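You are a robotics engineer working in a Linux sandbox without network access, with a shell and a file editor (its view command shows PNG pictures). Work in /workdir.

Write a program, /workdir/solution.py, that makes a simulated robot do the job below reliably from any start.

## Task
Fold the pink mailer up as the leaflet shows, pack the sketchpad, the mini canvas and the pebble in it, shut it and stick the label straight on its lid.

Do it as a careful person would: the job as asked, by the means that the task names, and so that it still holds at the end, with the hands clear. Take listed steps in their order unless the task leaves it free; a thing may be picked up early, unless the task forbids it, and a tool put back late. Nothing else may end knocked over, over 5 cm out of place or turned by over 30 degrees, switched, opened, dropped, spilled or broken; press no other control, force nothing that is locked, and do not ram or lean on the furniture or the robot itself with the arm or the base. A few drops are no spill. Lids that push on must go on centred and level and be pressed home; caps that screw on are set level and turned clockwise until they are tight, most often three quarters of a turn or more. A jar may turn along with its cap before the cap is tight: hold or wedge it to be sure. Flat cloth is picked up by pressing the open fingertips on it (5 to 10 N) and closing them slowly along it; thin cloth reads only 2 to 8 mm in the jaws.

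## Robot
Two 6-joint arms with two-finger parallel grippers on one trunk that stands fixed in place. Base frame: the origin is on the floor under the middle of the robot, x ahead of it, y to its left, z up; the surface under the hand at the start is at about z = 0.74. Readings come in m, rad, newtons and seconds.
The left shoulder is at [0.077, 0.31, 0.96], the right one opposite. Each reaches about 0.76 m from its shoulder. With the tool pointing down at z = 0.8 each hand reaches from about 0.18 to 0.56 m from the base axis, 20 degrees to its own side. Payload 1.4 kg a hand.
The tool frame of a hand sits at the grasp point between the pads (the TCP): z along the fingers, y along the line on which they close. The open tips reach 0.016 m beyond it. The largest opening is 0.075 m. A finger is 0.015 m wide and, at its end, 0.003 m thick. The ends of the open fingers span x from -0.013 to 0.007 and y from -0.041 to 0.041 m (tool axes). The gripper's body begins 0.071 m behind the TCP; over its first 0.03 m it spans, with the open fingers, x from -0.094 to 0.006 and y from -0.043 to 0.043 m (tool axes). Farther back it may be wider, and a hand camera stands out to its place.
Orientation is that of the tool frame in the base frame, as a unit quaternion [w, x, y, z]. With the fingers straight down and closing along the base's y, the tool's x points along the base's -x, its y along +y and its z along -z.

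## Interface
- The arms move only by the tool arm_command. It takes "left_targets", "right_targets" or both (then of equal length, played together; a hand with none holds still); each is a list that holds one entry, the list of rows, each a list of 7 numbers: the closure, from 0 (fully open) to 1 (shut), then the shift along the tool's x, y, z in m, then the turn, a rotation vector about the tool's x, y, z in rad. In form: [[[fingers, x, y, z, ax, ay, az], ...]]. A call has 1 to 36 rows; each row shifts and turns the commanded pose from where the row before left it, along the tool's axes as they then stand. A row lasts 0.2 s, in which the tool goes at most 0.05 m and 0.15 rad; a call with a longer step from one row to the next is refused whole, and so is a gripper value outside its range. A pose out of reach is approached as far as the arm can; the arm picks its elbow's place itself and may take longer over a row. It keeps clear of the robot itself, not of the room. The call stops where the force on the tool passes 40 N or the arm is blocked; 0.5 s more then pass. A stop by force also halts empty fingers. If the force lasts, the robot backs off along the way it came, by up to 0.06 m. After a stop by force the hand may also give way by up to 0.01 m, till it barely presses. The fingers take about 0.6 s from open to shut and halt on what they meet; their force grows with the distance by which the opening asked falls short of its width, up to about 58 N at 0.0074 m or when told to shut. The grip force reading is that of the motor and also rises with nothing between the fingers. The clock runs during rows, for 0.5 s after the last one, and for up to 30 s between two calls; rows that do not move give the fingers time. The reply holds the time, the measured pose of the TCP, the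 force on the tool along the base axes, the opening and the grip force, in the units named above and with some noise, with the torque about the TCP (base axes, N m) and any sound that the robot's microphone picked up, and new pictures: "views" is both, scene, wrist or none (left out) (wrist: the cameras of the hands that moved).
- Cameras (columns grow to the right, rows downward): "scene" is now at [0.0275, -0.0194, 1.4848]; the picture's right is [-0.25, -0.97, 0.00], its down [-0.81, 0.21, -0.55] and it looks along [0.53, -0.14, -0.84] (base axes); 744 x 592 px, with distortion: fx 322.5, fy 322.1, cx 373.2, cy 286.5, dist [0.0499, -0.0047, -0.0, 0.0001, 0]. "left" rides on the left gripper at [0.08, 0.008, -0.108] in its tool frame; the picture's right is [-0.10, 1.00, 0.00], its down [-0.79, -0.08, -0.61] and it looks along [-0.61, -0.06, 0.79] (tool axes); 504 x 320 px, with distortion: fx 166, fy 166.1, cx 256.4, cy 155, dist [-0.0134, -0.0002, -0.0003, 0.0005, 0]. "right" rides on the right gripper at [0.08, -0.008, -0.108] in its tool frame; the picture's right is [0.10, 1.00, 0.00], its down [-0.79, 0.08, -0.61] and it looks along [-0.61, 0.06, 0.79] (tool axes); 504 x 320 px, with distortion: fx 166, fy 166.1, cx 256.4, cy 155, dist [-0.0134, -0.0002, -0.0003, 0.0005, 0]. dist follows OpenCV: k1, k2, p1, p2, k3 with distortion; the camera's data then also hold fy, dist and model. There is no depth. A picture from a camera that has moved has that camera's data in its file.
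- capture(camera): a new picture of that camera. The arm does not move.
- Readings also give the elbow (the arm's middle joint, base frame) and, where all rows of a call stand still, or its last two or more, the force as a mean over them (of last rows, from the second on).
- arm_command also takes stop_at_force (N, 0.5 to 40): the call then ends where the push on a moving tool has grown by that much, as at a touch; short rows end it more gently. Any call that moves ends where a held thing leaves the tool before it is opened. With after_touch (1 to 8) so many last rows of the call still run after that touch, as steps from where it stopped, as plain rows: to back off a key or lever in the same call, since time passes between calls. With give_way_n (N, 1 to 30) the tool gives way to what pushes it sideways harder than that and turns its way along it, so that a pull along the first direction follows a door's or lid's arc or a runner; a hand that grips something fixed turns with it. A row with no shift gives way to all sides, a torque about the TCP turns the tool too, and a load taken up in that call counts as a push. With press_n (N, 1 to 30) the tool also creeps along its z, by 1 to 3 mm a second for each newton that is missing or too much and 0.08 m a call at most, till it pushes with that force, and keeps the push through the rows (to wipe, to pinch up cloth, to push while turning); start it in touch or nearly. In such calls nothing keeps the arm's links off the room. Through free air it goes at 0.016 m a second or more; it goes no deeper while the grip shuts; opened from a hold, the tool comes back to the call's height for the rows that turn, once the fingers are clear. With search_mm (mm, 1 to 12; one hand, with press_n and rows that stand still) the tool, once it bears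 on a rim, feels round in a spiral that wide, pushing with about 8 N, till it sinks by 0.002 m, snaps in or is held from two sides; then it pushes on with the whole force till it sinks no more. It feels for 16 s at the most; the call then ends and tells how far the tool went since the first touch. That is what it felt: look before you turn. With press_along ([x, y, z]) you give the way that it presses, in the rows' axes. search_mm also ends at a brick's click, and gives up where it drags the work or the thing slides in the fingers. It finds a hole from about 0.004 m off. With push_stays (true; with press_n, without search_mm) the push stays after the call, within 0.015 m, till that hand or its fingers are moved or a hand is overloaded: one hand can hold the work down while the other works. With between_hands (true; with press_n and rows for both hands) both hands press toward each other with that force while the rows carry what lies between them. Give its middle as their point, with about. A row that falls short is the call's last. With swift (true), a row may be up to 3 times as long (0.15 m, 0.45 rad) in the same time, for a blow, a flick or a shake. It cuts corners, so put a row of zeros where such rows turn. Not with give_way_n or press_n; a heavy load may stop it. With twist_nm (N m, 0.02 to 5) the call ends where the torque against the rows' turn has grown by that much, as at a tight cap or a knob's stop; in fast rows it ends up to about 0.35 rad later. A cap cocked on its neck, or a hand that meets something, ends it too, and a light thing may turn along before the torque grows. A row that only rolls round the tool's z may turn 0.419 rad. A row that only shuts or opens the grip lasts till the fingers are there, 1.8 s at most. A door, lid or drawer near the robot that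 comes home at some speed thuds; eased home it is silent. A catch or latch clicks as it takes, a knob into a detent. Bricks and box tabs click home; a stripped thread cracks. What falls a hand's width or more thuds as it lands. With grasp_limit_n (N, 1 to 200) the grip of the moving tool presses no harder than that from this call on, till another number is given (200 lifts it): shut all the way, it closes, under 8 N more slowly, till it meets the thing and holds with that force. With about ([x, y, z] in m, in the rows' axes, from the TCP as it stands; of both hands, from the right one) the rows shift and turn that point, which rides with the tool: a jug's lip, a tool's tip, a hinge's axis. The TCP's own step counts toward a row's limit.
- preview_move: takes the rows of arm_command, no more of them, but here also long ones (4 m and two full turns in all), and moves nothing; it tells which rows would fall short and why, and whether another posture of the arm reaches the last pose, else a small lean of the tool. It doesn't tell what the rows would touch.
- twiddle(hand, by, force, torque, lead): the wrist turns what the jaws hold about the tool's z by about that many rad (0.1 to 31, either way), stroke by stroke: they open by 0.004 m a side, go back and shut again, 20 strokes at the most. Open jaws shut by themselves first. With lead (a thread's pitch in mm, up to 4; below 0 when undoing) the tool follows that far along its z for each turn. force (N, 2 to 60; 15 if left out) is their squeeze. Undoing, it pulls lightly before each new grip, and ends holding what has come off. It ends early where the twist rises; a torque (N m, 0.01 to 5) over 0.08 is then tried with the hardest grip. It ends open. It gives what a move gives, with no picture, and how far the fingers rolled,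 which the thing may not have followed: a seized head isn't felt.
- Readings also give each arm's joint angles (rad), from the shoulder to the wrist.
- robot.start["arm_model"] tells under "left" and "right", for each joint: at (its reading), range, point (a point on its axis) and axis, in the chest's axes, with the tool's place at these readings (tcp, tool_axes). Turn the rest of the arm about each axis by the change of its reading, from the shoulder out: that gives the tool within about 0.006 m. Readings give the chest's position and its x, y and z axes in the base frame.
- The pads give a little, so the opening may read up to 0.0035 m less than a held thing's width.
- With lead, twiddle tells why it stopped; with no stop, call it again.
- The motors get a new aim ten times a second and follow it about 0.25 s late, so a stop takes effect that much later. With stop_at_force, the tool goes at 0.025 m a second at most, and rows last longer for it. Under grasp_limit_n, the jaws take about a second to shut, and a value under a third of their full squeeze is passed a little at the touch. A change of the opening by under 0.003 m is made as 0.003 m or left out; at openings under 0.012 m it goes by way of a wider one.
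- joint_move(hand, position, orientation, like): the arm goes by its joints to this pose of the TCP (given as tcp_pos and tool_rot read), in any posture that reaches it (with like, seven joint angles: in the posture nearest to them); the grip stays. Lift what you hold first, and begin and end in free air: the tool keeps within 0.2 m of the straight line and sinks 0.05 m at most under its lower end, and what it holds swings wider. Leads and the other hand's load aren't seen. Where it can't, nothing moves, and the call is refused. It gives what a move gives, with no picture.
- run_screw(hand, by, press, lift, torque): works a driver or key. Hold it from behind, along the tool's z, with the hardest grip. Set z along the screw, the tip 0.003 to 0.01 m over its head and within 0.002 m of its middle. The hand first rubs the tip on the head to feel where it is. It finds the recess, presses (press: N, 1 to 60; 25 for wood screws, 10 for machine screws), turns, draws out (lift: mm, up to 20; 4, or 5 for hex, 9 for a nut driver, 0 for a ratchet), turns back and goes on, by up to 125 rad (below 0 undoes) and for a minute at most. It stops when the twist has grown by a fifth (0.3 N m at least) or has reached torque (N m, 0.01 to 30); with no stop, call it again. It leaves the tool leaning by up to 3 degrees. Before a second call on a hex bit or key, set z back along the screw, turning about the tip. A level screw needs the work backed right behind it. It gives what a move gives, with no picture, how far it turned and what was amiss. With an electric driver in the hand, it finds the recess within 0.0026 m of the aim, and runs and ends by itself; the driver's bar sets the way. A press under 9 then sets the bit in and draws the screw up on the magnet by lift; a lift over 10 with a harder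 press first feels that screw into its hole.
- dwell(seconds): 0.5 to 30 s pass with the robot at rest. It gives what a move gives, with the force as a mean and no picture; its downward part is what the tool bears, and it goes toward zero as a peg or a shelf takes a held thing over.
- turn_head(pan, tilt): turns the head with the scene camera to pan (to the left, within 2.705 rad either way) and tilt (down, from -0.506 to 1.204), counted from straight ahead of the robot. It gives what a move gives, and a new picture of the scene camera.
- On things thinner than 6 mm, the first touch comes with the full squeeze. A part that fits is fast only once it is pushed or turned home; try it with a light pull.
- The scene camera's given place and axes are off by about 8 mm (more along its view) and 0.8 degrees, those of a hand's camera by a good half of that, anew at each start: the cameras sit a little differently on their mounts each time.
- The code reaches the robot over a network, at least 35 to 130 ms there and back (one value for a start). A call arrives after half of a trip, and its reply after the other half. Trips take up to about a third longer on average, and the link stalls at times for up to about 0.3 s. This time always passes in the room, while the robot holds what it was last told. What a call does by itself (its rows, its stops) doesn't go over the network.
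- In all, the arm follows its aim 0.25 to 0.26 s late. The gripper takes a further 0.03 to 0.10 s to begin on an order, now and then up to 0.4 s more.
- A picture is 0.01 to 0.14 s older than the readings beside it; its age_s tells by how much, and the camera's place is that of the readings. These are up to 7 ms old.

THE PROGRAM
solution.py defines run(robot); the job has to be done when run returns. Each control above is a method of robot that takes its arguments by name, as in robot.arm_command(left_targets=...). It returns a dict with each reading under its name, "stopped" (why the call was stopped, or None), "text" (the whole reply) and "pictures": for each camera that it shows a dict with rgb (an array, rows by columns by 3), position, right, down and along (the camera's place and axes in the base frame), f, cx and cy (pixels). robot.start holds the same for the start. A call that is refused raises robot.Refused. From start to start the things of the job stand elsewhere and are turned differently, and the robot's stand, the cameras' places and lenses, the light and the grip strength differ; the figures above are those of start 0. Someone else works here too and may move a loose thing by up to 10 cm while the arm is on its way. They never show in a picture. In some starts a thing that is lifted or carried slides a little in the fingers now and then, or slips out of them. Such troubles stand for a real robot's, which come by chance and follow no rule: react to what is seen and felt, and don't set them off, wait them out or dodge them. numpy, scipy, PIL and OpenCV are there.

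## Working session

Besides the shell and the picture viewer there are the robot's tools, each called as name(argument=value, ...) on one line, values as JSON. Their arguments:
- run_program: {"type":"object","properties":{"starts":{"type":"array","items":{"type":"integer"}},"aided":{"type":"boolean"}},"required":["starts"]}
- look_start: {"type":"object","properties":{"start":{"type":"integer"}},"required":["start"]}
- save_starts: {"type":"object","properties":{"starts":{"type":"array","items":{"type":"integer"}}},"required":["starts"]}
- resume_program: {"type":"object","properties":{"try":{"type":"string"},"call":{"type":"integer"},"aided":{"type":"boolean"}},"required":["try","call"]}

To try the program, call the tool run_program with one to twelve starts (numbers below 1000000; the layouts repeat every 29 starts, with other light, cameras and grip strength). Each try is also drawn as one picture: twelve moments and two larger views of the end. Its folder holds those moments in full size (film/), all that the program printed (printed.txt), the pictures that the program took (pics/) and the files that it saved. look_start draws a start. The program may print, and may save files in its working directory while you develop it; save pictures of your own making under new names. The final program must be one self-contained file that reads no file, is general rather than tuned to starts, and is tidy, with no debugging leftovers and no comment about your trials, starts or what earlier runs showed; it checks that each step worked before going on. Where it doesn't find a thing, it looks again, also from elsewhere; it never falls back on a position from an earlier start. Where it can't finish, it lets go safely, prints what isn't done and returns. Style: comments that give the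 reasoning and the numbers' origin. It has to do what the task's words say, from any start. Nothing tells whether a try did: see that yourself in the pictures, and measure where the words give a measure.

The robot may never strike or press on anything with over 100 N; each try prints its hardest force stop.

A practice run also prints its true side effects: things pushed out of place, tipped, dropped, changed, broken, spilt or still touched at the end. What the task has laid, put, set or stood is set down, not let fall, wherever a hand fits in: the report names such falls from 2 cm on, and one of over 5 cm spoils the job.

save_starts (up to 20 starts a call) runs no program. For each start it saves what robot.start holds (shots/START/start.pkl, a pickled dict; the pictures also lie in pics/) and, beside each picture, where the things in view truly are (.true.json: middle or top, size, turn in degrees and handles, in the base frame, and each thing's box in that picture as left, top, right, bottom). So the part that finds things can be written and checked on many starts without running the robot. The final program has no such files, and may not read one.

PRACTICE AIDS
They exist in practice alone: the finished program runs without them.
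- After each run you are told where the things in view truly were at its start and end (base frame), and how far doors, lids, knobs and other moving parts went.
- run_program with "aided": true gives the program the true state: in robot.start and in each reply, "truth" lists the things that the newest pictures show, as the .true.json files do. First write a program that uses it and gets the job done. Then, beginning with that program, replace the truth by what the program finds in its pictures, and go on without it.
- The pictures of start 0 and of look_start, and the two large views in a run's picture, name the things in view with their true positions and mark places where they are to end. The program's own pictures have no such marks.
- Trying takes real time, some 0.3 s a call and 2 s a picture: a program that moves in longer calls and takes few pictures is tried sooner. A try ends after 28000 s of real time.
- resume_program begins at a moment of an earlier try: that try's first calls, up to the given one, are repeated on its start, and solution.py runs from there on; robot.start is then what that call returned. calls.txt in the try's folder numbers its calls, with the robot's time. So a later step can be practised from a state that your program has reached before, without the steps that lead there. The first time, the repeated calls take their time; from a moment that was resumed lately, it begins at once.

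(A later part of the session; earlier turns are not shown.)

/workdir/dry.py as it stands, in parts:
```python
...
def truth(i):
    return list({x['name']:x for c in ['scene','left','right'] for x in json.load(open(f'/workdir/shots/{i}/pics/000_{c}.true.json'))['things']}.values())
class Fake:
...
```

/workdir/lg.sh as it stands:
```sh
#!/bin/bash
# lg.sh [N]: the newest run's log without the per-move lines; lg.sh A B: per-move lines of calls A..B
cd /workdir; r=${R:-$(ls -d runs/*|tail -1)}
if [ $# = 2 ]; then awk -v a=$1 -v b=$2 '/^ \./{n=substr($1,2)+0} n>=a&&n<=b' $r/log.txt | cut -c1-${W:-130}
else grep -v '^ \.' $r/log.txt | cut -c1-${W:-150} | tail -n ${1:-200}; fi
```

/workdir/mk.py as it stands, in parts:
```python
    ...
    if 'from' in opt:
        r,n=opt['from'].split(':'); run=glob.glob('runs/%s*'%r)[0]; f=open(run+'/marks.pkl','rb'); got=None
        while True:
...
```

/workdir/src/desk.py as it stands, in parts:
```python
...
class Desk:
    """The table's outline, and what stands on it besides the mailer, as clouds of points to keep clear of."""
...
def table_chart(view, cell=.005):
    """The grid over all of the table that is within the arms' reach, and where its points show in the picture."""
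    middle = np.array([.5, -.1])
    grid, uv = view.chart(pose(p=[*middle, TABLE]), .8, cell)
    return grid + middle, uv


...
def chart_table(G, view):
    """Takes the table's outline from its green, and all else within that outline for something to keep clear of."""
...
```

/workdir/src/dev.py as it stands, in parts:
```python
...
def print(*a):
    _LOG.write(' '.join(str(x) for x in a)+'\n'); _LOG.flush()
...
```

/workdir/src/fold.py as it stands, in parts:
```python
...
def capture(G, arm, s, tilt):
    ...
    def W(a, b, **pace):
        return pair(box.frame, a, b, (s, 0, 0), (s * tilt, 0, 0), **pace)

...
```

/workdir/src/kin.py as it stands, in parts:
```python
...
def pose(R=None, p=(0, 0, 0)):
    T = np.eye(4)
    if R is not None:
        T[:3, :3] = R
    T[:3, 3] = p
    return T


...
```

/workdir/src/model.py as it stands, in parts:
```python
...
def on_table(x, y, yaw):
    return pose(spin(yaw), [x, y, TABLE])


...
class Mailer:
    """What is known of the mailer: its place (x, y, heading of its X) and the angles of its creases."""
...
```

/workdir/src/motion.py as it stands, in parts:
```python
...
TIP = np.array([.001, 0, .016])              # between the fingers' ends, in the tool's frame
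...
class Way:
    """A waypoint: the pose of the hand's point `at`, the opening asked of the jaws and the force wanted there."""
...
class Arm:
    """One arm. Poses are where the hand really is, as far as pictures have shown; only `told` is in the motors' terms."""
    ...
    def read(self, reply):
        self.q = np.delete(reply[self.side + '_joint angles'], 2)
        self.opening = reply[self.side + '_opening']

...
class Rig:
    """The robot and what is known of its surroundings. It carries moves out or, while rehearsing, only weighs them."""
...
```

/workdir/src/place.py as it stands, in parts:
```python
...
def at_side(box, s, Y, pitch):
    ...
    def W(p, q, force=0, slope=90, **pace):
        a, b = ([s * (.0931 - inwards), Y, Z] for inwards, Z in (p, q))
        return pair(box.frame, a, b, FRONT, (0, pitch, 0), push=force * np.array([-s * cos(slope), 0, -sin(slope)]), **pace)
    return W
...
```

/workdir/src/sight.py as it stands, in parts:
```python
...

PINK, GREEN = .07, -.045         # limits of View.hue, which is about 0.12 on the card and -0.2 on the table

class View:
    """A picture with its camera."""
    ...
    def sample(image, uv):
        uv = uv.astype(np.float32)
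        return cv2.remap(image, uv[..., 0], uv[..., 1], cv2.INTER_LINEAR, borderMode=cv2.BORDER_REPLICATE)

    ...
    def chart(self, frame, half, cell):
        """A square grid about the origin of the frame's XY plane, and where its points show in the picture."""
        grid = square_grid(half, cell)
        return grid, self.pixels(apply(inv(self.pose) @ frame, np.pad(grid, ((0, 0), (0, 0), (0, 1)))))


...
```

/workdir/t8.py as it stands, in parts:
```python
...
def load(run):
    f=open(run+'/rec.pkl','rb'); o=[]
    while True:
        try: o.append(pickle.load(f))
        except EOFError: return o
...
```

```bash
cd /workdir && sed -i 's/FRONT, (0, pitch, 0), push=force/FRONT, (0, pitch), push=force/' src/place.py && sed -i 's/(s, 0, 0), (s \* tilt, 0, 0), \*\*pace)/(s, 0, 0), (s * tilt, 0), **pace)/' src/fold.py && ./mk.py && time python3 dry.py 7; grep -v '^ \.' dry/7/log.txt | cut -c1-150 | tail -n +20
```

```text
built 1923
== creasing the left flap | call 57 t 160 real 2 [429 -146 -77]
> bring_there (0.429 -0.146 -77) ease 1.00 
> crease_top L -1 -30 32 ease 1.00 
== raising the front wall | call 64 t 178 real 2 [429 -146 -77]
> bring_there (0.429 -0.146 -77) ease 1.00 
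> raise_wall R 1 -1 -25 18 0 ease 1.00 
== raising the front wall | call 76 t 210 real 3 [429 -146 -77]
> bring_there (0.429 -0.146 -77) ease 1.00 
> raise_wall R 1 -1 -25 18 0 ease 1.00 
== locking the left side | call 87 t 234 real 3 [429 -146 -77]
> bring_there (0.42 -0.12 -128) ease 0.85 the table's edge
> drag R 1 1 -8 (0.42 -0.12 -128) ease 0.85 the table's edge
> raise_wall R 1 1 25 -42 1 ease 0.81 a joint ends
> hold_ear L -1 -33 ease 1.00 
> capture R 1 0 ease 1.00 
> roll_side L -1 -32 ease 0.99 other things
== locking the right side | call 111 t 306 real 5 [427 -124 -129]
> hold_there -25 (0.42 -0.15 -90) ease 1.00 
ROUTE right 111 -13 mm 3
> hook_flap R 1 -16 ease 1.00 
> crease_top R 1 -8 32 ease 1.00 
> roll_side R 1 -22 ease 1.00 
== None | call 129 t 357 real 5 [426 -153 -90]
done
real	0m5.982s
user	0m6.084s
sys	0m0.069s
```

```bash
cd /workdir && cat > dryall.sh <<'E'
#!/bin/bash
# dryall.sh [starts]: dry runs, one line each
cd /workdir; S=${@:-$(seq 0 19)}
echo $S | tr ' ' '\n' | xargs -P2 -I{} sh -c 'OMP_NUM_THREADS=1 OPENBLAS_NUM_THREADS=1 timeout 500 python3 dry.py {}'
for i in $S; do echo "$i: $(grep '^==' dry/$i/log.txt | tail -1 | cut -d'|' -f2 | cut -d'[' -f1) drags $(grep -c '^> drag\|^> carry' dry/$i/log.txt) routes $(grep -c ^ROUTE dry/$i/log.txt) minease $(grep -o 'ease [0-9.]* .*' dry/$i/log.txt | sort | head -1 | cut -c6-) | $(grep -v '^ \.\|^>\|^==\|^ROUTE' dry/$i/log.txt | tail -2 | tr '\n' ';' | cut -c1-130)"; done
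E
chmod +x dryall.sh; time ./dryall.sh
```

```text
0:  call 134 t 365 real 26  drags 4 routes 1 minease 0.47 other things | done;
1:  call 132 t 374 real 19  drags 4 routes 1 minease 0.32 out of reach | done;
2:  call 124 t 340 real 20  drags 3 routes 1 minease 0.20 the trunk | done;
3:  call 130 t 356 real 20  drags 4 routes 1 minease 0.08 out of reach | done;
4:  call 113 t 292 real 20  drags 3 routes 0 minease 0.79 the card meets things | locking the left side: no room to bring there: the table's edge;not done: stuck at locking the left side;
5:  call 131 t 359 real 6  drags 4 routes 1 minease 0.77 a joint ends | done;
6:  call 100 t 273 real 42  drags 3 routes 0 minease 0.70 a joint ends | locking the left side: no room to bring there: the table's edge;not done: stuck at locking the left side;
7:  call 129 t 357 real 5  drags 1 routes 1 minease 0.72 the table's edge | done;
8:  call 130 t 365 real 4  drags 3 routes 1 minease 0.65 a joint ends | done;
9:  call 134 t 391 real 16  drags 4 routes 1 minease 0.26 out of reach | done;
10:  call 134 t 371 real 16  drags 4 routes 1 minease 0.30 the card meets things | done;
11:  call 132 t 369 real 10  drags 4 routes 1 minease 0.26 out of reach | done;
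12:  call 130 t 361 real 14  drags 3 routes 1 minease 0.23 out of reach | done;
13:  call 103 t 264 real 39  drags 4 routes 0 minease 0.61 the card meets things | locking the left side: no room to bring there: the table's edge;not done: stuck at locking the left side;
14:  call 135 t 360 real 11  drags 4 routes 1 minease 0.36 the card meets things | done;
15:  call 105 t 270 real 53  drags 4 routes 0 minease 0.21 out of reach | locking the left side: no room to bring there: a joint ends;not done: stuck at locking the left side;
16:  call 159 t 430 real 23  drags 7 routes 2 minease 0.30 the card meets things | locking the left side: no room to roll side: other things;done;
17:  call 105 t 264 real 67  drags 4 routes 0 minease 0.65 the trunk | locking the left side: no room to bring there: a joint ends;not done: stuck at locking the left side;
18:  call 130 t 360 real 5  drags 4 routes 1 minease 0.70 other things | done;
19:  call 109 t 279 real 58  drags 4 routes 0 minease 0.37 other things | locking the left side: no room to bring there: a joint ends;not done: stuck at locking the left side;
real	4m6.319s
user	7m59.889s
sys	0m1.553s
```

```bash
cd /workdir && grep -v '^ \.' dry/13/log.txt | cut -c1-110 | grep -v '== creas' | tail -n +4 | head -40; python3 montage.py 2>&1 | head -3; cat montage.py; python3 - <<'E'
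import cv2,numpy as np
ims=[cv2.imread(f'/workdir/dry/{i}/chart.png') for i in (4,6,13,15,17,19,16,1)]
print(ims[0].shape)
cv2.imwrite('/workdir/m1.png',np.vstack([np.hstack(ims[:4]),np.hstack(ims[4:])]))
E
```

```text
> lift_flap R 1 0 ease 1.00 
> lift_flap R -1 0 ease 1.00 
> raise_ear R 1 1 0 ease 1.00 
> raise_ear R 1 -1 0 ease 1.00 
> raise_ear R -1 1 0 ease 1.00 
> bring_there (0.43 -0.28 -90) ease 0.61 the card meets things
> drag R 1 1 -8 (0.43 -0.28 -90) ease 0.61 the card meets things
> raise_ear R -1 -1 0 ease 1.00 
== raising the left flap | call 57 t 150 real 2 [434 -284 -90]
> bring_there (0.38 -0.3 -85) ease 1.00 
> drag R 1 1 -8 (0.38 -0.3 -85) ease 1.00 
> hold_base R 0.04 (15 0) ease 1.00 
> hook_flap L -1 -32 ease 1.00 
> bring_there (0.42 -0.21 -90) ease 0.88 the card meets things
> drag R 1 1 -8 (0.42 -0.21 -90) ease 0.88 the card meets things
> crease_top R -1 -30 32 ease 0.96 other things
== raising the front wall | call 79 t 207 real 5 [423 -213 -90]
> bring_there (0.425 -0.26 -80) ease 0.98 the card meets things
> drag R 1 1 -8 (0.425 -0.26 -80) ease 0.98 the card meets things
> raise_wall R 1 -1 -35 25 0 ease 0.89 the trunk
== locking the left side | call 91 t 235 real 6 [428 -261 -80]
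locking the left side: no room to bring there: the table's edge
== looking round | call 91 t 235 real 12 [428 -261 -80]
> overview R 0.378 -0.381 0 ease 1.00 
== locking the left side | call 95 t 242 real 12 [428 -261 -80]
locking the left side: no room to bring there: the table's edge
== looking round | call 95 t 242 real 18 [428 -261 -80]
> overview R 0.378 -0.381 0 ease 1.00 
== locking the left side | call 97 t 247 real 19 [428 -261 -80]
locking the left side: no room to bring there: the table's edge
== looking round | call 97 t 247 real 25 [428 -261 -80]
> overview R 0.378 -0.381 0 ease 1.00 
== locking the left side | call 99 t 253 real 25 [428 -261 -80]
locking the left side: no room to bring there: the table's edge
== looking round | call 99 t 253 real 31 [428 -261 -80]
> overview R 0.378 -0.381 0 ease 1.00 
== locking the left side | call 101 t 258 real 31 [428 -261 -80]
locking the left side: no room to bring there: the table's edge
== looking round | call 101 t 258 real 39 [428 -261 -80]
> overview R 0.378 -0.381 0 ease 1.00 
import sys, cv2, numpy as np
def montage(files, out, cols=3, scale=1.0, crop=None, labels=None):
    ims=[]
    for i,f in enumerate(files):
        im=cv2.imread(f) if isinstance(f,str) else f
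        if crop: im=im[crop[1]:crop[3],crop[0]:crop[2]]
        if scale!=1: im=cv2.resize(im,None,fx=scale,fy=scale,interpolation=cv2.INTER_CUBIC if scale>1 else cv2.INTER_AREA)
        im=im.copy()
        lab=labels[i] if labels else (f[-28:] if isinstance(f,str) else str(i))
        cv2.putText(im,lab,(3,14),0,0.45,(0,255,255),1)
        ims.append(im)
    h=max(i.shape[0] for i in ims); w=max(i.shape[1] for i in ims)
    rows=(len(ims)+cols-1)//cols
    M=np.zeros((rows*h,cols*w,3),np.uint8)
    for k,im in enumerate(ims):
        M[k//cols*h:k//cols*h+im.shape[0],k%cols*w:k%cols*w+im.shape[1]]=im
    cv2.imwrite(out,M)
(200, 321, 3)
```

View /workdir/m1.png

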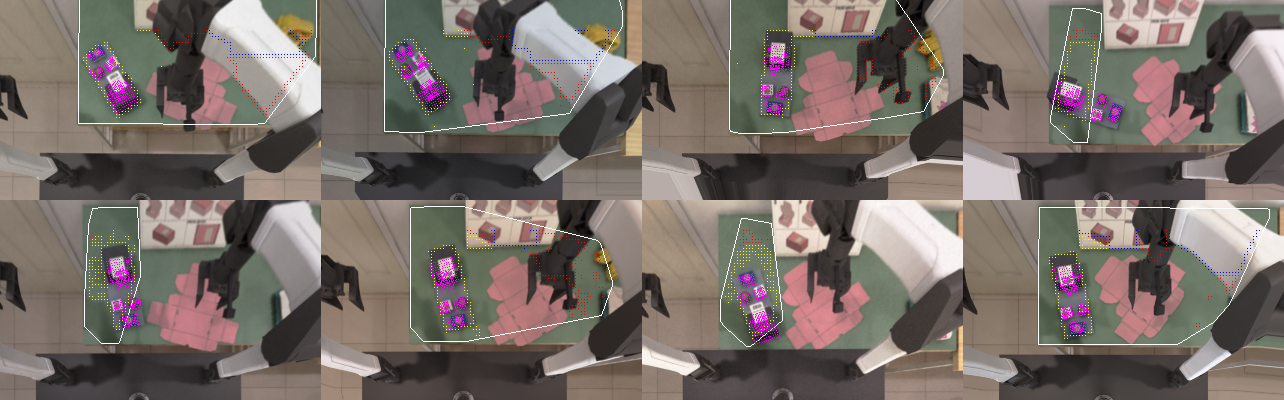

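```bash
cd /workdir && ./mk.py stop=creasing
```

```text
built 1924
```

run_program(starts=[4,13,15,17], aided=true)

```text
start 4: the program ran to its end; ended at 31 s after 12 calls; force stops 0; side effects: none; picture: runs/065_start4/film.png
truly, at the start (base frame, m): pink mailer middle [0.463, -0.244, 0.741], turned -112.0 degrees; sketchpad middle [0.675, 0.225, 0.754], turned -151.0 degrees; pink mailer inside top [0.466, -0.245, 0.743], turned -112.0 degrees; mini canvas middle [0.626, 0.148, 0.754], turned 125.0 degrees; pebble middle [0.584, 0.216, 0.755], turned -59.0 degrees; label middle [0.494, 0.114, 0.821], turned 121.0 degrees; pink mailer front wall middle [0.379, -0.21, 0.741], turned to 0.0 degrees (shut 90.0, open 0.0); pink mailer left front ear middle [0.424, -0.103, 0.741], turned to -0.0 degrees (shut 90.0, open 0.0); pink mailer right front ear middle [0.336, -0.318, 0.741], turned to -0.0 degrees (shut 90.0, open 0.0); label feeder middle [0.459, 0.093, 0.783], turned 121.0 degrees; pink mailer left outer wall middle [0.51, -0.128, 0.741], turned to -0.0 degrees (shut 90.0, open 0.0); pink mailer left wall top middle [0.523, -0.096, 0.741], turned to 0.0 degrees (shut 90.0, open 0.0); pink mailer left inner wall middle [0.536, -0.064, 0.741], turned to 0.0 degrees (shut 90.0, open 0.0); pink mailer right outer wall middle [0.415, -0.36, 0.741], turned to -0.0 degrees (shut 90.0, open 0.0); pink mailer right wall top middle [0.402, -0.392, 0.741], turned to 0.0 degrees (shut 90.0, open 0.0); pink mailer back wall middle [0.546, -0.278, 0.741], turned to -0.0 degrees (shut 90.0, open 0.0)
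truly, at the end (base frame, m): pink mailer middle [0.463, -0.244, 0.741], turned -112.0 degrees; sketchpad middle [0.675, 0.225, 0.754], turned -151.0 degrees; pink mailer inside top [0.466, -0.245, 0.743], turned -112.0 degrees; mini canvas middle [0.626, 0.148, 0.754], turned 125.0 degrees; pebble middle [0.584, 0.216, 0.755], turned -59.0 degrees; label middle [0.494, 0.114, 0.821], turned 121.0 degrees; pink mailer right inner wall middle [0.389, -0.424, 0.741], turned to 0.0 degrees (shut 90.0, open 0.0); pink mailer right wall top middle [0.402, -0.392, 0.741], turned to 0.0 degrees (shut 90.0, open 0.0); pink mailer right front ear middle [0.336, -0.318, 0.741], turned to -0.0 degrees (shut 90.0, open 0.0); pink mailer right outer wall middle [0.415, -0.36, 0.741], turned to -0.0 degrees (shut 90.0, open 0.0); pink mailer right back ear middle [0.501, -0.385, 0.741], turned to 0.0 degrees (shut 90.0, open 0.0); pink mailer front wall middle [0.379, -0.21, 0.741], turned to 0.0 degrees (shut 90.0, open 0.0); folded white t-shirt middle [0.487, -0.72, 0.771], turned -89.0 degrees; folded teal t-shirt middle [0.497, -0.716, 0.75], turned -91.0 degrees; pink mailer right lid wing middle [0.589, -0.41, 0.741], turned to 0.0 degrees (shut 90.0, open 0.0); pink mailer back wall middle [0.546, -0.278, 0.741], turned to -0.0 degrees (shut 90.0, open 0.0)
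truly, parts that move: pink mailer front wall turns from 90 (shut) to 0 (open) degrees: 0 at the start, 0 to 0 on the way, 0 at the end; pink mailer left front ear turns from 90 (shut) to 0 (open) degrees: -0 at the start, -0 to -0 on the way, -0 at the end; pink mailer right front ear turns from 90 (shut) to 0 (open) degrees: -0 at the start, -0 to -0 on the way, -0 at the end; pink mailer left outer wall turns from 90 (shut) to 0 (open) degrees: -0 at the start, -0 to -0 on the way, -0 at the end; pink mailer left wall top turns from 90 (shut) to 0 (open) degrees: 0 at the start, 0 to 0 on the way, 0 at the end; pink mailer left inner wall turns from 90 (shut) to 0 (open) degrees: 0 at the start, 0 to 0 on the way, 0 at the end; pink mailer right outer wall turns from 90 (shut) to 0 (open) degrees: -0 at the start, -0 to -0 on the way, -0 at the end; pink mailer right wall top turns from 90 (shut) to 0 (open) degrees: 0 at the start, 0 to 0 on the way, 0 at the end

start 13: the program ran to its end; ended at 30 s after 12 calls; force stops 0; side effects: none; picture: runs/065_start13/film.png
truly, at the start (base frame, m): pink mailer middle [0.394, -0.259, 0.741], turned -72.0 degrees; sketchpad middle [0.404, 0.048, 0.754], turned -7.0 degrees; pink mailer inside top [0.398, -0.258, 0.743], turned -72.0 degrees; mini canvas middle [0.489, 0.082, 0.754], turned -91.0 degrees; pebble middle [0.482, 0.002, 0.755], turned 85.0 degrees; label middle [0.616, 0.031, 0.821], turned -95.0 degrees; pink mailer front wall middle [0.309, -0.287, 0.741], turned to 0.0 degrees (shut 90.0, open 0.0); pink mailer left front ear middle [0.273, -0.177, 0.741], turned to -0.0 degrees (shut 90.0, open 0.0); pink mailer right front ear middle [0.346, -0.398, 0.741], turned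 to -0.0 degrees (shut 90.0, open 0.0); pink mailer left outer wall middle [0.355, -0.141, 0.741], turned to -0.0 degrees (shut 90.0, open 0.0); pink mailer right outer wall middle [0.433, -0.378, 0.741], turned to -0.0 degrees (shut 90.0, open 0.0); pink mailer back wall middle [0.48, -0.231, 0.741], turned to -0.0 degrees (shut 90.0, open 0.0); pink mailer left wall top middle [0.344, -0.107, 0.741], turned to 0.0 degrees (shut 90.0, open 0.0); pink mailer right wall top middle [0.444, -0.411, 0.741], turned to 0.0 degrees (shut 90.0, open 0.0); pink mailer left back ear middle [0.443, -0.121, 0.741], turned to 0.0 degrees (shut 90.0, open 0.0); pink mailer right back ear middle [0.515, -0.342, 0.741], turned to 0.0 degrees (shut 90.0, open 0.0)
truly, at the end (base frame, m): pink mailer middle [0.394, -0.259, 0.741], turned -72.0 degrees; sketchpad middle [0.404, 0.048, 0.754], turned -7.0 degrees; pink mailer inside top [0.398, -0.258, 0.743], turned -72.0 degrees; mini canvas middle [0.489, 0.082, 0.754], turned -91.0 degrees; pebble middle [0.482, 0.002, 0.755], turned 85.0 degrees; label middle [0.616, 0.031, 0.821], turned -95.0 degrees; pink mailer right front ear middle [0.346, -0.398, 0.741], turned to -0.0 degrees (shut 90.0, open 0.0); pink mailer front wall middle [0.309, -0.287, 0.741], turned to 0.0 degrees (shut 90.0, open 0.0); pink mailer right wall top middle [0.444, -0.411, 0.741], turned to 0.0 degrees (shut 90.0, open 0.0); pink mailer right inner wall middle [0.455, -0.444, 0.741], turned to 0.0 degrees (shut 90.0, open 0.0); pink mailer right outer wall middle [0.433, -0.378, 0.741], turned to -0.0 degrees (shut 90.0, open 0.0); pink mailer left front ear middle [0.273, -0.177, 0.741], turned to -0.0 degrees (shut 90.0, open 0.0); pink mailer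 right back ear middle [0.515, -0.342, 0.741], turned to 0.0 degrees (shut 90.0, open 0.0); folded white t-shirt middle [0.437, -0.77, 0.771], turned -89.0 degrees; folded teal t-shirt middle [0.447, -0.766, 0.75], turned -91.0 degrees; pink mailer back wall middle [0.48, -0.231, 0.741], turned to -0.0 degrees (shut 90.0, open 0.0)
truly, parts that move: pink mailer front wall turns from 90 (shut) to 0 (open) degrees: 0 at the start, 0 to 0 on the way, 0 at the end; pink mailer left front ear turns from 90 (shut) to 0 (open) degrees: -0 at the start, -0 to -0 on the way, -0 at the end; pink mailer right front ear turns from 90 (shut) to 0 (open) degrees: -0 at the start, -0 to -0 on the way, -0 at the end; pink mailer left outer wall turns from 90 (shut) to 0 (open) degrees: -0 at the start, -0 to -0 on the way, -0 at the end; pink mailer right outer wall turns from 90 (shut) to 0 (open) degrees: -0 at the start, -0 to -0 on the way, -0 at the end; pink mailer back wall turns from 90 (shut) to 0 (open) degrees: -0 at the start, -0 to -0 on the way, -0 at the end; pink mailer left wall top turns from 90 (shut) to 0 (open) degrees: 0 at the start, 0 to 0 on the way, 0 at the end; pink mailer right wall top turns from 90 (shut) to 0 (open) degrees: 0 at the start, 0 to 0 on the way, 0 at the end

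start 15: the program ran to its end; ended at 30 s after 12 calls; force stops 0; side effects: none; picture: runs/065_start15/film.png
truly, at the start (base frame, m): pink mailer middle [0.407, -0.386, 0.741], turned -49.0 degrees; sketchpad middle [0.383, -0.055, 0.754], turned 70.0 degrees; pink mailer inside top [0.41, -0.383, 0.743], turned -49.0 degrees; mini canvas middle [0.37, 0.035, 0.754], turned -14.0 degrees; pebble middle [0.446, 0.011, 0.755], turned 162.0 degrees; label middle [0.449, 0.147, 0.821], turned -18.0 degrees; pink mailer left wall top middle [0.301, -0.266, 0.741], turned to 0.0 degrees (shut 90.0, open 0.0); pink mailer left inner wall middle [0.278, -0.24, 0.741], turned to 0.0 degrees (shut 90.0, open 0.0); pink mailer left outer wall middle [0.324, -0.292, 0.741], turned to -0.0 degrees (shut 90.0, open 0.0); pink mailer left front ear middle [0.263, -0.358, 0.741], turned to -0.0 degrees (shut 90.0, open 0.0); pink mailer left back ear middle [0.397, -0.24, 0.741], turned to 0.0 degrees (shut 90.0, open 0.0); pink mailer front wall middle [0.339, -0.446, 0.741], turned to 0.0 degrees (shut 90.0, open 0.0); pink mailer back wall middle [0.475, -0.326, 0.741], turned to -0.0 degrees (shut 90.0, open 0.0); label feeder middle [0.461, 0.186, 0.783], turned -18.0 degrees; pink mailer left lid wing middle [0.472, -0.188, 0.741], turned to 0.0 degrees (shut 90.0, open 0.0); pink mailer lid middle [0.541, -0.267, 0.741], turned to -0.0 degrees (shut 90.0, open 0.0)
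truly, at the end (base frame, m): pink mailer middle [0.407, -0.386, 0.741], turned -49.0 degrees; sketchpad middle [0.383, -0.055, 0.754], turned 70.0 degrees; pink mailer inside top [0.41, -0.383, 0.743], turned -49.0 degrees; mini canvas middle [0.37, 0.035, 0.754], turned -14.0 degrees; pebble middle [0.446, 0.011, 0.755], turned 162.0 degrees; label middle [0.449, 0.147, 0.821], turned -18.0 degrees; pink mailer front wall middle [0.339, -0.446, 0.741], turned to 0.0 degrees (shut 90.0, open 0.0); pink mailer left front ear middle [0.263, -0.358, 0.741], turned to -0.0 degrees (shut 90.0, open 0.0); pink mailer right front ear middle [0.417, -0.532, 0.741], turned to -0.0 degrees (shut 90.0, open 0.0); pink mailer left outer wall middle [0.324, -0.292, 0.741], turned to -0.0 degrees (shut 90.0, open 0.0); pink mailer left wall top middle [0.301, -0.266, 0.741], turned to 0.0 degrees (shut 90.0, open 0.0); pink mailer left inner wall middle [0.278, -0.24, 0.741], turned to 0.0 degrees (shut 90.0, open 0.0); pink mailer right outer wall middle [0.49, -0.48, 0.741], turned to -0.0 degrees (shut 90.0, open 0.0); pink mailer right wall top middle [0.513, -0.506, 0.741], turned to 0.0 degrees (shut 90.0, open 0.0); pink mailer back wall middle [0.475, -0.326, 0.741], turned to -0.0 degrees (shut 90.0, open 0.0); folded white t-shirt middle [0.387, -0.77, 0.771], turned -89.0 degrees
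truly, parts that move: pink mailer left wall top turns from 90 (shut) to 0 (open) degrees: 0 at the start, 0 to 0 on the way, 0 at the end; pink mailer left inner wall turns from 90 (shut) to 0 (open) degrees: 0 at the start, 0 to 0 on the way, 0 at the end; pink mailer left outer wall turns from 90 (shut) to 0 (open) degrees: -0 at the start, -0 to -0 on the way, -0 at the end; pink mailer left front ear turns from 90 (shut) to 0 (open) degrees: -0 at the start, -0 to -0 on the way, -0 at the end; pink mailer left back ear turns from 90 (shut) to 0 (open) degrees: 0 at the start, 0 to 0 on the way, 0 at the end; pink mailer front wall turns from 90 (shut) to 0 (open) degrees: 0 at the start, 0 to 0 on the way, 0 at the end; pink mailer back wall turns from 90 (shut) to 0 (open) degrees: -0 at the start, -0 to -0 on the way, -0 at the end; pink mailer left lid wing turns from 90 (shut) to 0 (open) degrees: 0 at the start, 0 to 0 on the way, 0 at the end

start 17: the program ran to its end; ended at 28 s after 12 calls; force stops 0; side effects: none; picture: runs/065_start17/film.png
truly, at the start (base frame, m): pink mailer middle [0.339, -0.27, 0.741], turned -105.0 degrees; sketchpad middle [0.344, 0.05, 0.754], turned 9.0 degrees; pink mailer inside top [0.343, -0.271, 0.743], turned -105.0 degrees; mini canvas middle [0.417, 0.105, 0.754], turned -75.0 degrees; pebble middle [0.432, 0.027, 0.755], turned 101.0 degrees; label middle [0.553, 0.091, 0.821], turned -79.0 degrees; pink mailer front wall middle [0.251, -0.247, 0.741], turned to -0.0 degrees (shut 90.0, open 0.0); pink mailer left front ear middle [0.282, -0.135, 0.741], turned to -0.0 degrees (shut 90.0, open 0.0); pink mailer left outer wall middle [0.37, -0.149, 0.741], turned to -0.0 degrees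 (shut 90.0, open 0.0); pink mailer back wall middle [0.426, -0.292, 0.741], turned to -0.0 degrees (shut 90.0, open 0.0); pink mailer right front ear middle [0.223, -0.36, 0.741], turned to -0.0 degrees (shut 90.0, open 0.0); pink mailer right outer wall middle [0.307, -0.391, 0.741], turned to -0.0 degrees (shut 90.0, open 0.0); pink mailer left wall top middle [0.379, -0.115, 0.741], turned to 0.0 degrees (shut 90.0, open 0.0); pink mailer left back ear middle [0.454, -0.18, 0.741], turned to 0.0 degrees (shut 90.0, open 0.0); pink mailer right wall top middle [0.298, -0.424, 0.741], turned to 0.0 degrees (shut 90.0, open 0.0); pink mailer right back ear middle [0.396, -0.405, 0.741], turned to 0.0 degrees (shut 90.0, open 0.0)
truly, at the end (base frame, m): pink mailer middle [0.339, -0.27, 0.741], turned -105.0 degrees; sketchpad middle [0.344, 0.05, 0.754], turned 9.0 degrees; pink mailer inside top [0.343, -0.271, 0.743], turned -105.0 degrees; mini canvas middle [0.417, 0.105, 0.754], turned -75.0 degrees; pebble middle [0.432, 0.027, 0.755], turned 101.0 degrees; label middle [0.553, 0.091, 0.821], turned -79.0 degrees; pink mailer right inner wall middle [0.29, -0.457, 0.741], turned to 0.0 degrees (shut 90.0, open 0.0); pink mailer right wall top middle [0.298, -0.424, 0.741], turned to 0.0 degrees (shut 90.0, open 0.0); pink mailer right outer wall middle [0.307, -0.391, 0.741], turned to -0.0 degrees (shut 90.0, open 0.0); pink mailer right front ear middle [0.223, -0.36, 0.741], turned to -0.0 degrees (shut 90.0, open 0.0); pink mailer right back ear middle [0.396, -0.405, 0.741], turned to 0.0 degrees (shut 90.0, open 0.0); pink mailer front wall middle [0.251, -0.247, 0.741], turned to -0.0 degrees (shut 90.0, open 0.0); pink mailer right lid wing middle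 [0.486, -0.417, 0.741], turned to 0.0 degrees (shut 90.0, open 0.0); pink mailer back wall middle [0.426, -0.292, 0.741], turned to -0.0 degrees (shut 90.0, open 0.0); folded white t-shirt middle [0.387, -0.77, 0.771], turned -89.0 degrees; folded teal t-shirt middle [0.397, -0.765, 0.75], turned -91.0 degrees
truly, parts that move: pink mailer front wall turns from 90 (shut) to 0 (open) degrees: -0 at the start, -0 to -0 on the way, -0 at the end; pink mailer left front ear turns from 90 (shut) to 0 (open) degrees: -0 at the start, -0 to -0 on the way, -0 at the end; pink mailer left outer wall turns from 90 (shut) to 0 (open) degrees: -0 at the start, -0 to -0 on the way, -0 at the end; pink mailer back wall turns from 90 (shut) to 0 (open) degrees: -0 at the start, -0 to -0 on the way, -0 at the end; pink mailer right front ear turns from 90 (shut) to 0 (open) degrees: -0 at the start, -0 to -0 on the way, -0 at the end; pink mailer right outer wall turns from 90 (shut) to 0 (open) degrees: -0 at the start, -0 to -0 on the way, -0 at the end; pink mailer left wall top turns from 90 (shut) to 0 (open) degrees: 0 at the start, 0 to 0 on the way, 0 at the end; pink mailer left back ear turns from 90 (shut) to 0 (open) degrees: 0 at the start, 0 to 0 on the way, 0 at the end
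```

```bash
cd /workdir && for i in 4 13 15 17; do R=runs/065_start$i ./lg.sh | grep -v '^==\|^>'; done; python3 - <<'E'
import cv2,numpy as np
ims=[cv2.resize(cv2.imread(f'/workdir/runs/065_start{i}/chart.png'),None,fx=2,fy=2,interpolation=cv2.INTER_NEAREST) for i in (4,13,15,17)]
cv2.imwrite('/workdir/m1.png',np.vstack([np.hstack(ims[:2]),np.hstack(ims[2:])]))
E
```

```text
look5 s  442/31 dm[-6 -5 -1] d[7 1 1] 
look7 l  369/54 dm[-12 -7 -1] d[-6 -3 0] 
look10 r  355/72 dm[-9 -3 -1] d[3 4 0] 
find 12 sketchpad 0.48 [670 219 762] 29 err[-5 -6]0
find 12 mini canvas 0.83 [620 142 762] -56 err[-6 -6]-0
find 12 pebble 0.51 [577 210 758] 0 err[-7 -6]-31
find 12 label 0.74 [487 110 821] -59 err[-7 -4]0
look5 s  445/31 dm[-7 -7 0] d[-3 9 -2] 
look7 l  375/64 dm[-8 -7 0] d[-1 -0 0] 
look10 r  388/24 dm[-1 -2 1] d[7 5 0] 
find 12 sketchpad 0.61 [397 46 762] -6 err[-7 -2]0
find 12 mini canvas 1.11 [486 80 762] -90 err[-3 -2]1
find 12 pebble 0.59 [479 0 758] 0 err[-3 -2]5
find 12 label 0.98 [613 31 821] 86 err[-3 0]0
look5 s  423/54 dm[-2 -3 0] d[5 -4 1] 
look7 l  381/69 dm[-8 -5 1] d[-6 -3 0] 
look10 r  336/27 dm[-3 -2 1] d[5 3 1] 
find 12 sketchpad 0.60 [377 -59 762] 70 err[-6 -4]0
find 12 mini canvas 1.03 [363 31 762] -13 err[-7 -4]1
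find 12 pebble 0.62 [439 7 758] 0 err[-7 -4]18
find 12 label 0.81 [441 145 821] -18 err[-8 -2]0
look5 s  424/50 dm[-2 5 1] d[2 -5 2] 
look7 l  351/53 dm[-2 1 1] d[0 -4 0] 
look10 r  345/49 dm[-2 1 1] d[-0 -1 0] 
find 12 sketchpad 0.55 [336 49 762] 9 err[-8 -1]0
find 12 mini canvas 0.90 [411 106 762] -74 err[-6 1]1
find 12 pebble 0.62 [427 27 758] 0 err[-5 0]-11
find 12 label 0.88 [545 92 821] -79 err[-8 1]-0
```

View /workdir/m1.png

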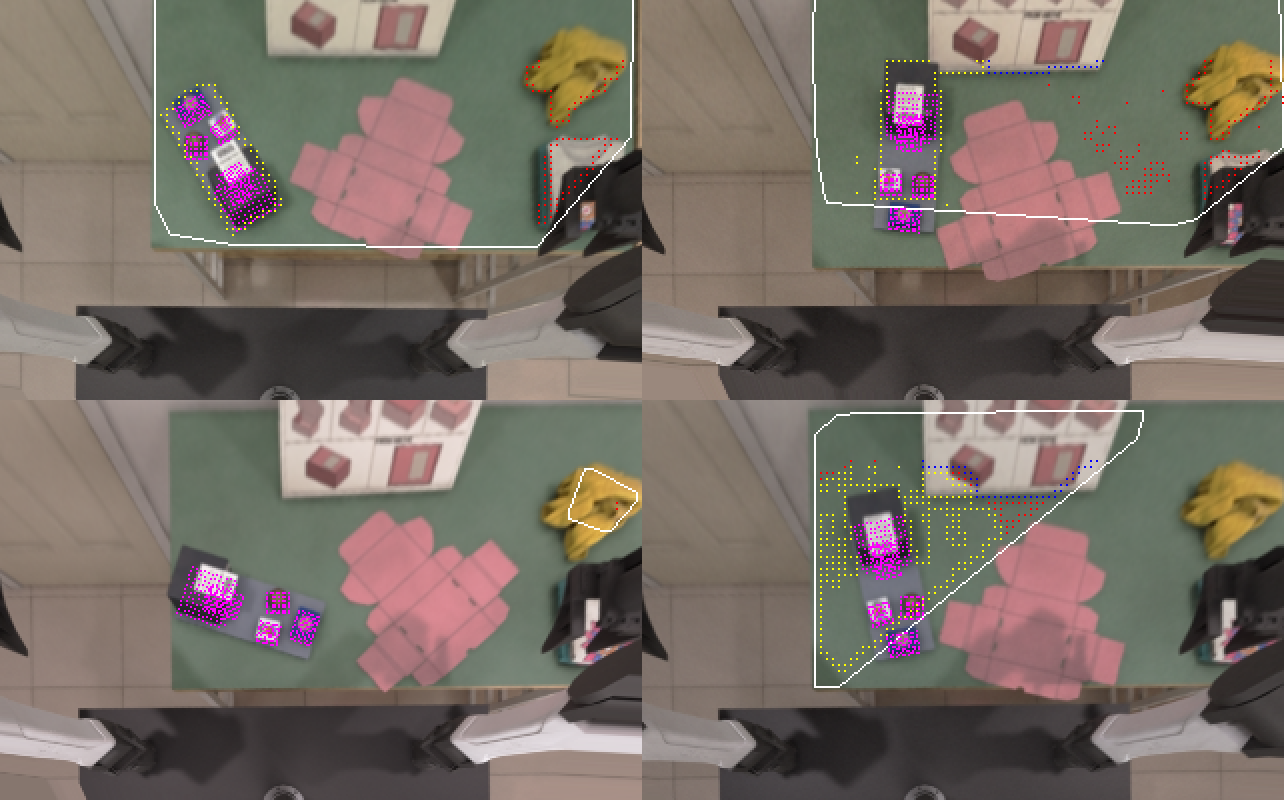

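```bash
cd /workdir && cat > lab.py <<'E'
"""offline helpers: pictures of runs with their truth"""
import glob,json,pickle,re,sys,time,os
_d=os.getcwd(); os.makedirs('/tmp/lab',exist_ok=True); os.chdir('/tmp/lab')
exec(compile(''.join(open(f'/workdir/src/{f}.py').read() for f in 'kin model motion sight desk place fold pack shut label main dev'.split() if os.path.exists(f'/workdir/src/{f}.py')),'lab_src','exec'))
os.chdir(_d); print=builtins.print
from montage import montage
np.set_printoptions(precision=2,suppress=True,linewidth=150)
def records(path):
    f=open(path,'rb'); o=[]
    while True:
        try: o.append(pickle.load(f))
        except EOFError: return o
def pic(fn):
    c=json.load(open(fn.replace('.png','.json'))); c['rgb']=cv2.imread(fn)[...,::-1].copy(); return c
def truth(i):
    return {x['name']:x for c in ['scene','left','right'] for x in json.load(open(f'/workdir/shots/{i}/pics/000_{c}.true.json'))['things']}
def rig_at(run,n=None):
    """the rig as it was at a mark of that run"""
    m=[m for m in records(run+'/marks.pkl') if n is None or m['n']<=n][-1]
    G=Rig.__new__(Rig); vars(G).update(m['extra']); G.box=Mailer((0,0,0)); vars(G.box).update(m['box']); G.desk=Desk(); vars(G.desk).update(m['desk'])
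    G.arms=G.left,G.right=Arm.__new__(Arm),Arm.__new__(Arm)
    for a,d in zip(G.arms,m['arms']): vars(a).update(d); a.aim=Way(None,TIP,0); vars(a.aim).update(d['aim'])
    G.robot=type('R',(),dict(tr=m['tr'],n=m['n'],fresh=set()))(); return G
E
cat > t1.py <<'E'
from lab import *
for i in (4,13,15,17):
    r=f'runs/065_start{i}'; G=rig_at(r); v=View(pic(sorted(glob.glob(r+'/pics/*scene.png'))[-1])); v.pose=v.pose@G.head_error
    grid,uv=table_chart(v); rgb=v.sample(v.rgb,uv); hue=v.sample(v.hue,uv); logs=np.log(rgb+10); tint=logs[...,(0,2)]-logs[...,1:2]
    def at(x,y): k=np.unravel_index(np.linalg.norm(grid-(x,y),axis=2).argmin(),hue.shape); return '%.2f %s %d'%(hue[k],tint[k],rgb[k][1])
    print(i,'|'.join(at(*p) for p in [(.7,.26),(.62,-.52),(.34,-.58),(.2,.3),(.62,-.74),(.24,0)]))
E
python3 t1.py; ls runs/065_start4/pics
```

```text
4 0.01 [-0.22  0.21] 86|-0.10 [-0.14 -0.15] 114|-0.10 [-0.14 -0.14] 119|0.00 [ 0.08 -0.09] 131|-0.11 [-0.14 -0.16] 113|0.01 [ 0.12 -0.12] 105
13 -0.10 [-0.12 -0.17] 113|-0.09 [-0.1  -0.17] 115|-0.09 [-0.09 -0.15] 119|0.01 [ 0.12 -0.11] 117|-0.14 [ 0.17 -0.8 ] 126|0.02 [ 0.17 -0.15] 81
15 -0.08 [-0.1  -0.13] 115|-0.08 [-0.1  -0.11] 126|-0.07 [-0.1  -0.11] 128|0.02 [ 0.12 -0.07] 120|-0.13 [ 0.19 -0.79] 140|-0.08 [-0.11 -0.11] 117
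17 -0.09 [-0.13 -0.13] 109|-0.08 [-0.11 -0.12] 117|-0.07 [-0.1  -0.11] 118|0.02 [ 0.11 -0.06] 107|-0.14 [ 0.18 -0.81] 129|-0.08 [-0.12 -0.11] 114
000_left.json
000_left.png
000_right.json
000_right.png
000_scene.json
000_scene.png
006_scene.json
006_scene.png
009_left.json
009_left.png
013_right.json
013_right.png
016_scene.json
016_scene.png
```

```bash
cd /workdir && cat > t2.py <<'E'
from lab import *
out={c:[] for c in ('scene','left','right')}
for i in range(20):
    t=truth(i); m=t['pink mailer']; F=on_table(*m['centre'][:2],m['yaw'])
    for c in out:
        v=View(pic(f'shots/{i}/pics/000_{c}.png')); h=v.hue
        g=h[(h<-.03)&(v.rgb[...,1]>v.rgb[...,0])&(v.grey>50)]; p=h[(h>.05)&(v.grey>90)]
        out[c].append((np.median(g) if len(g)>2000 else np.nan, np.median(p) if len(p)>2000 else np.nan))
for c,o in out.items():
    o=np.array(o); print(c,'table',np.round(o[:,0]*100).tolist()); print(c,'card',np.round(o[:,1]*100).tolist())
E
python3 t2.py | sed 's/\.0//g'
```

```text
scene table [-12, -10, -11, -9, -10, -11, -9, -11, -11, -11, -9, -10, -10, -10, -9, -8, -8, -8, -10, -10]
scene card [11, 12, 13, 12, 11, 12, 12, 11, 11, 11, 12, 12, 13, 13, 12, 14, 15, 15, 12, 13]
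left table [-9, -10, -10, -9, -9, -10, -8, -9, -9, -9, -8, -9, -9, -9, -9, -8, -8, -8, -10, -8]
left card [14, 14, 12, 15, 14, 11, 16, 15, 15, 12, 16, 15, 12, 15, 15, 16, 16, 16, 13, 16]
right table [-10, -9, -10, -9, -9, -11, -8, -9, -9, -10, -9, -9, -10, -11, -9, -8, -8, -8, -10, -8]
right card [11, 13, 14, 14, 14, 11, 15, 14, 12, 11, 15, 14, 12, 13, 14, 15, 15, 16, 13, 15]
```

```bash
cd /workdir && sed -i 's/greenish = (hue < 2 \* GREEN) \& view.holds(uv)/greenish = (hue < GREEN) \& (tint[..., 0] < 0) \& view.holds(uv)/' src/desk.py && sed -i 's/which is about 0.12 on the card and -0.2 on the table/which is about 0.13 on the card and -0.09 on the table/' src/sight.py && cat > t1.py <<'E'
from lab import *
ims=[]
for i in (4,13,15,17):
    r=f'runs/065_start{i}'; G=rig_at(r); v=View(pic(sorted(glob.glob(r+'/pics/*scene.png'))[-1])); v.pose=v.pose@G.head_error
    chart_table(G,v); ims.append(cv2.resize(cv2.imread('chart.png'),None,fx=2,fy=2,interpolation=cv2.INTER_NEAREST))
    print(i,G.desk.outline[:,0].min(),{n:len(c) for n,c in G.desk.clouds.items()})
cv2.imwrite('/workdir/m1.png',np.vstack([np.hstack(ims[:2]),np.hstack(ims[2:])]))
E
python3 t1.py
```

```text
4 0.325 {'sketchpad': 108, 'mini canvas': 81, 'pebble': 81, 'feeder': 322, 'label': 98, 'leaflet': 0, 'board': 85, 'clutter': 238}
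13 0.28 {'sketchpad': 108, 'mini canvas': 81, 'pebble': 81, 'feeder': 322, 'label': 98, 'leaflet': 296, 'board': 89, 'clutter': 232}
15 0.225 {'sketchpad': 108, 'mini canvas': 81, 'pebble': 81, 'feeder': 322, 'label': 98, 'leaflet': 328, 'board': 90, 'clutter': 286}
17 0.23 {'sketchpad': 108, 'mini canvas': 81, 'pebble': 81, 'feeder': 322, 'label': 98, 'leaflet': 320, 'board': 101, 'clutter': 282}
```

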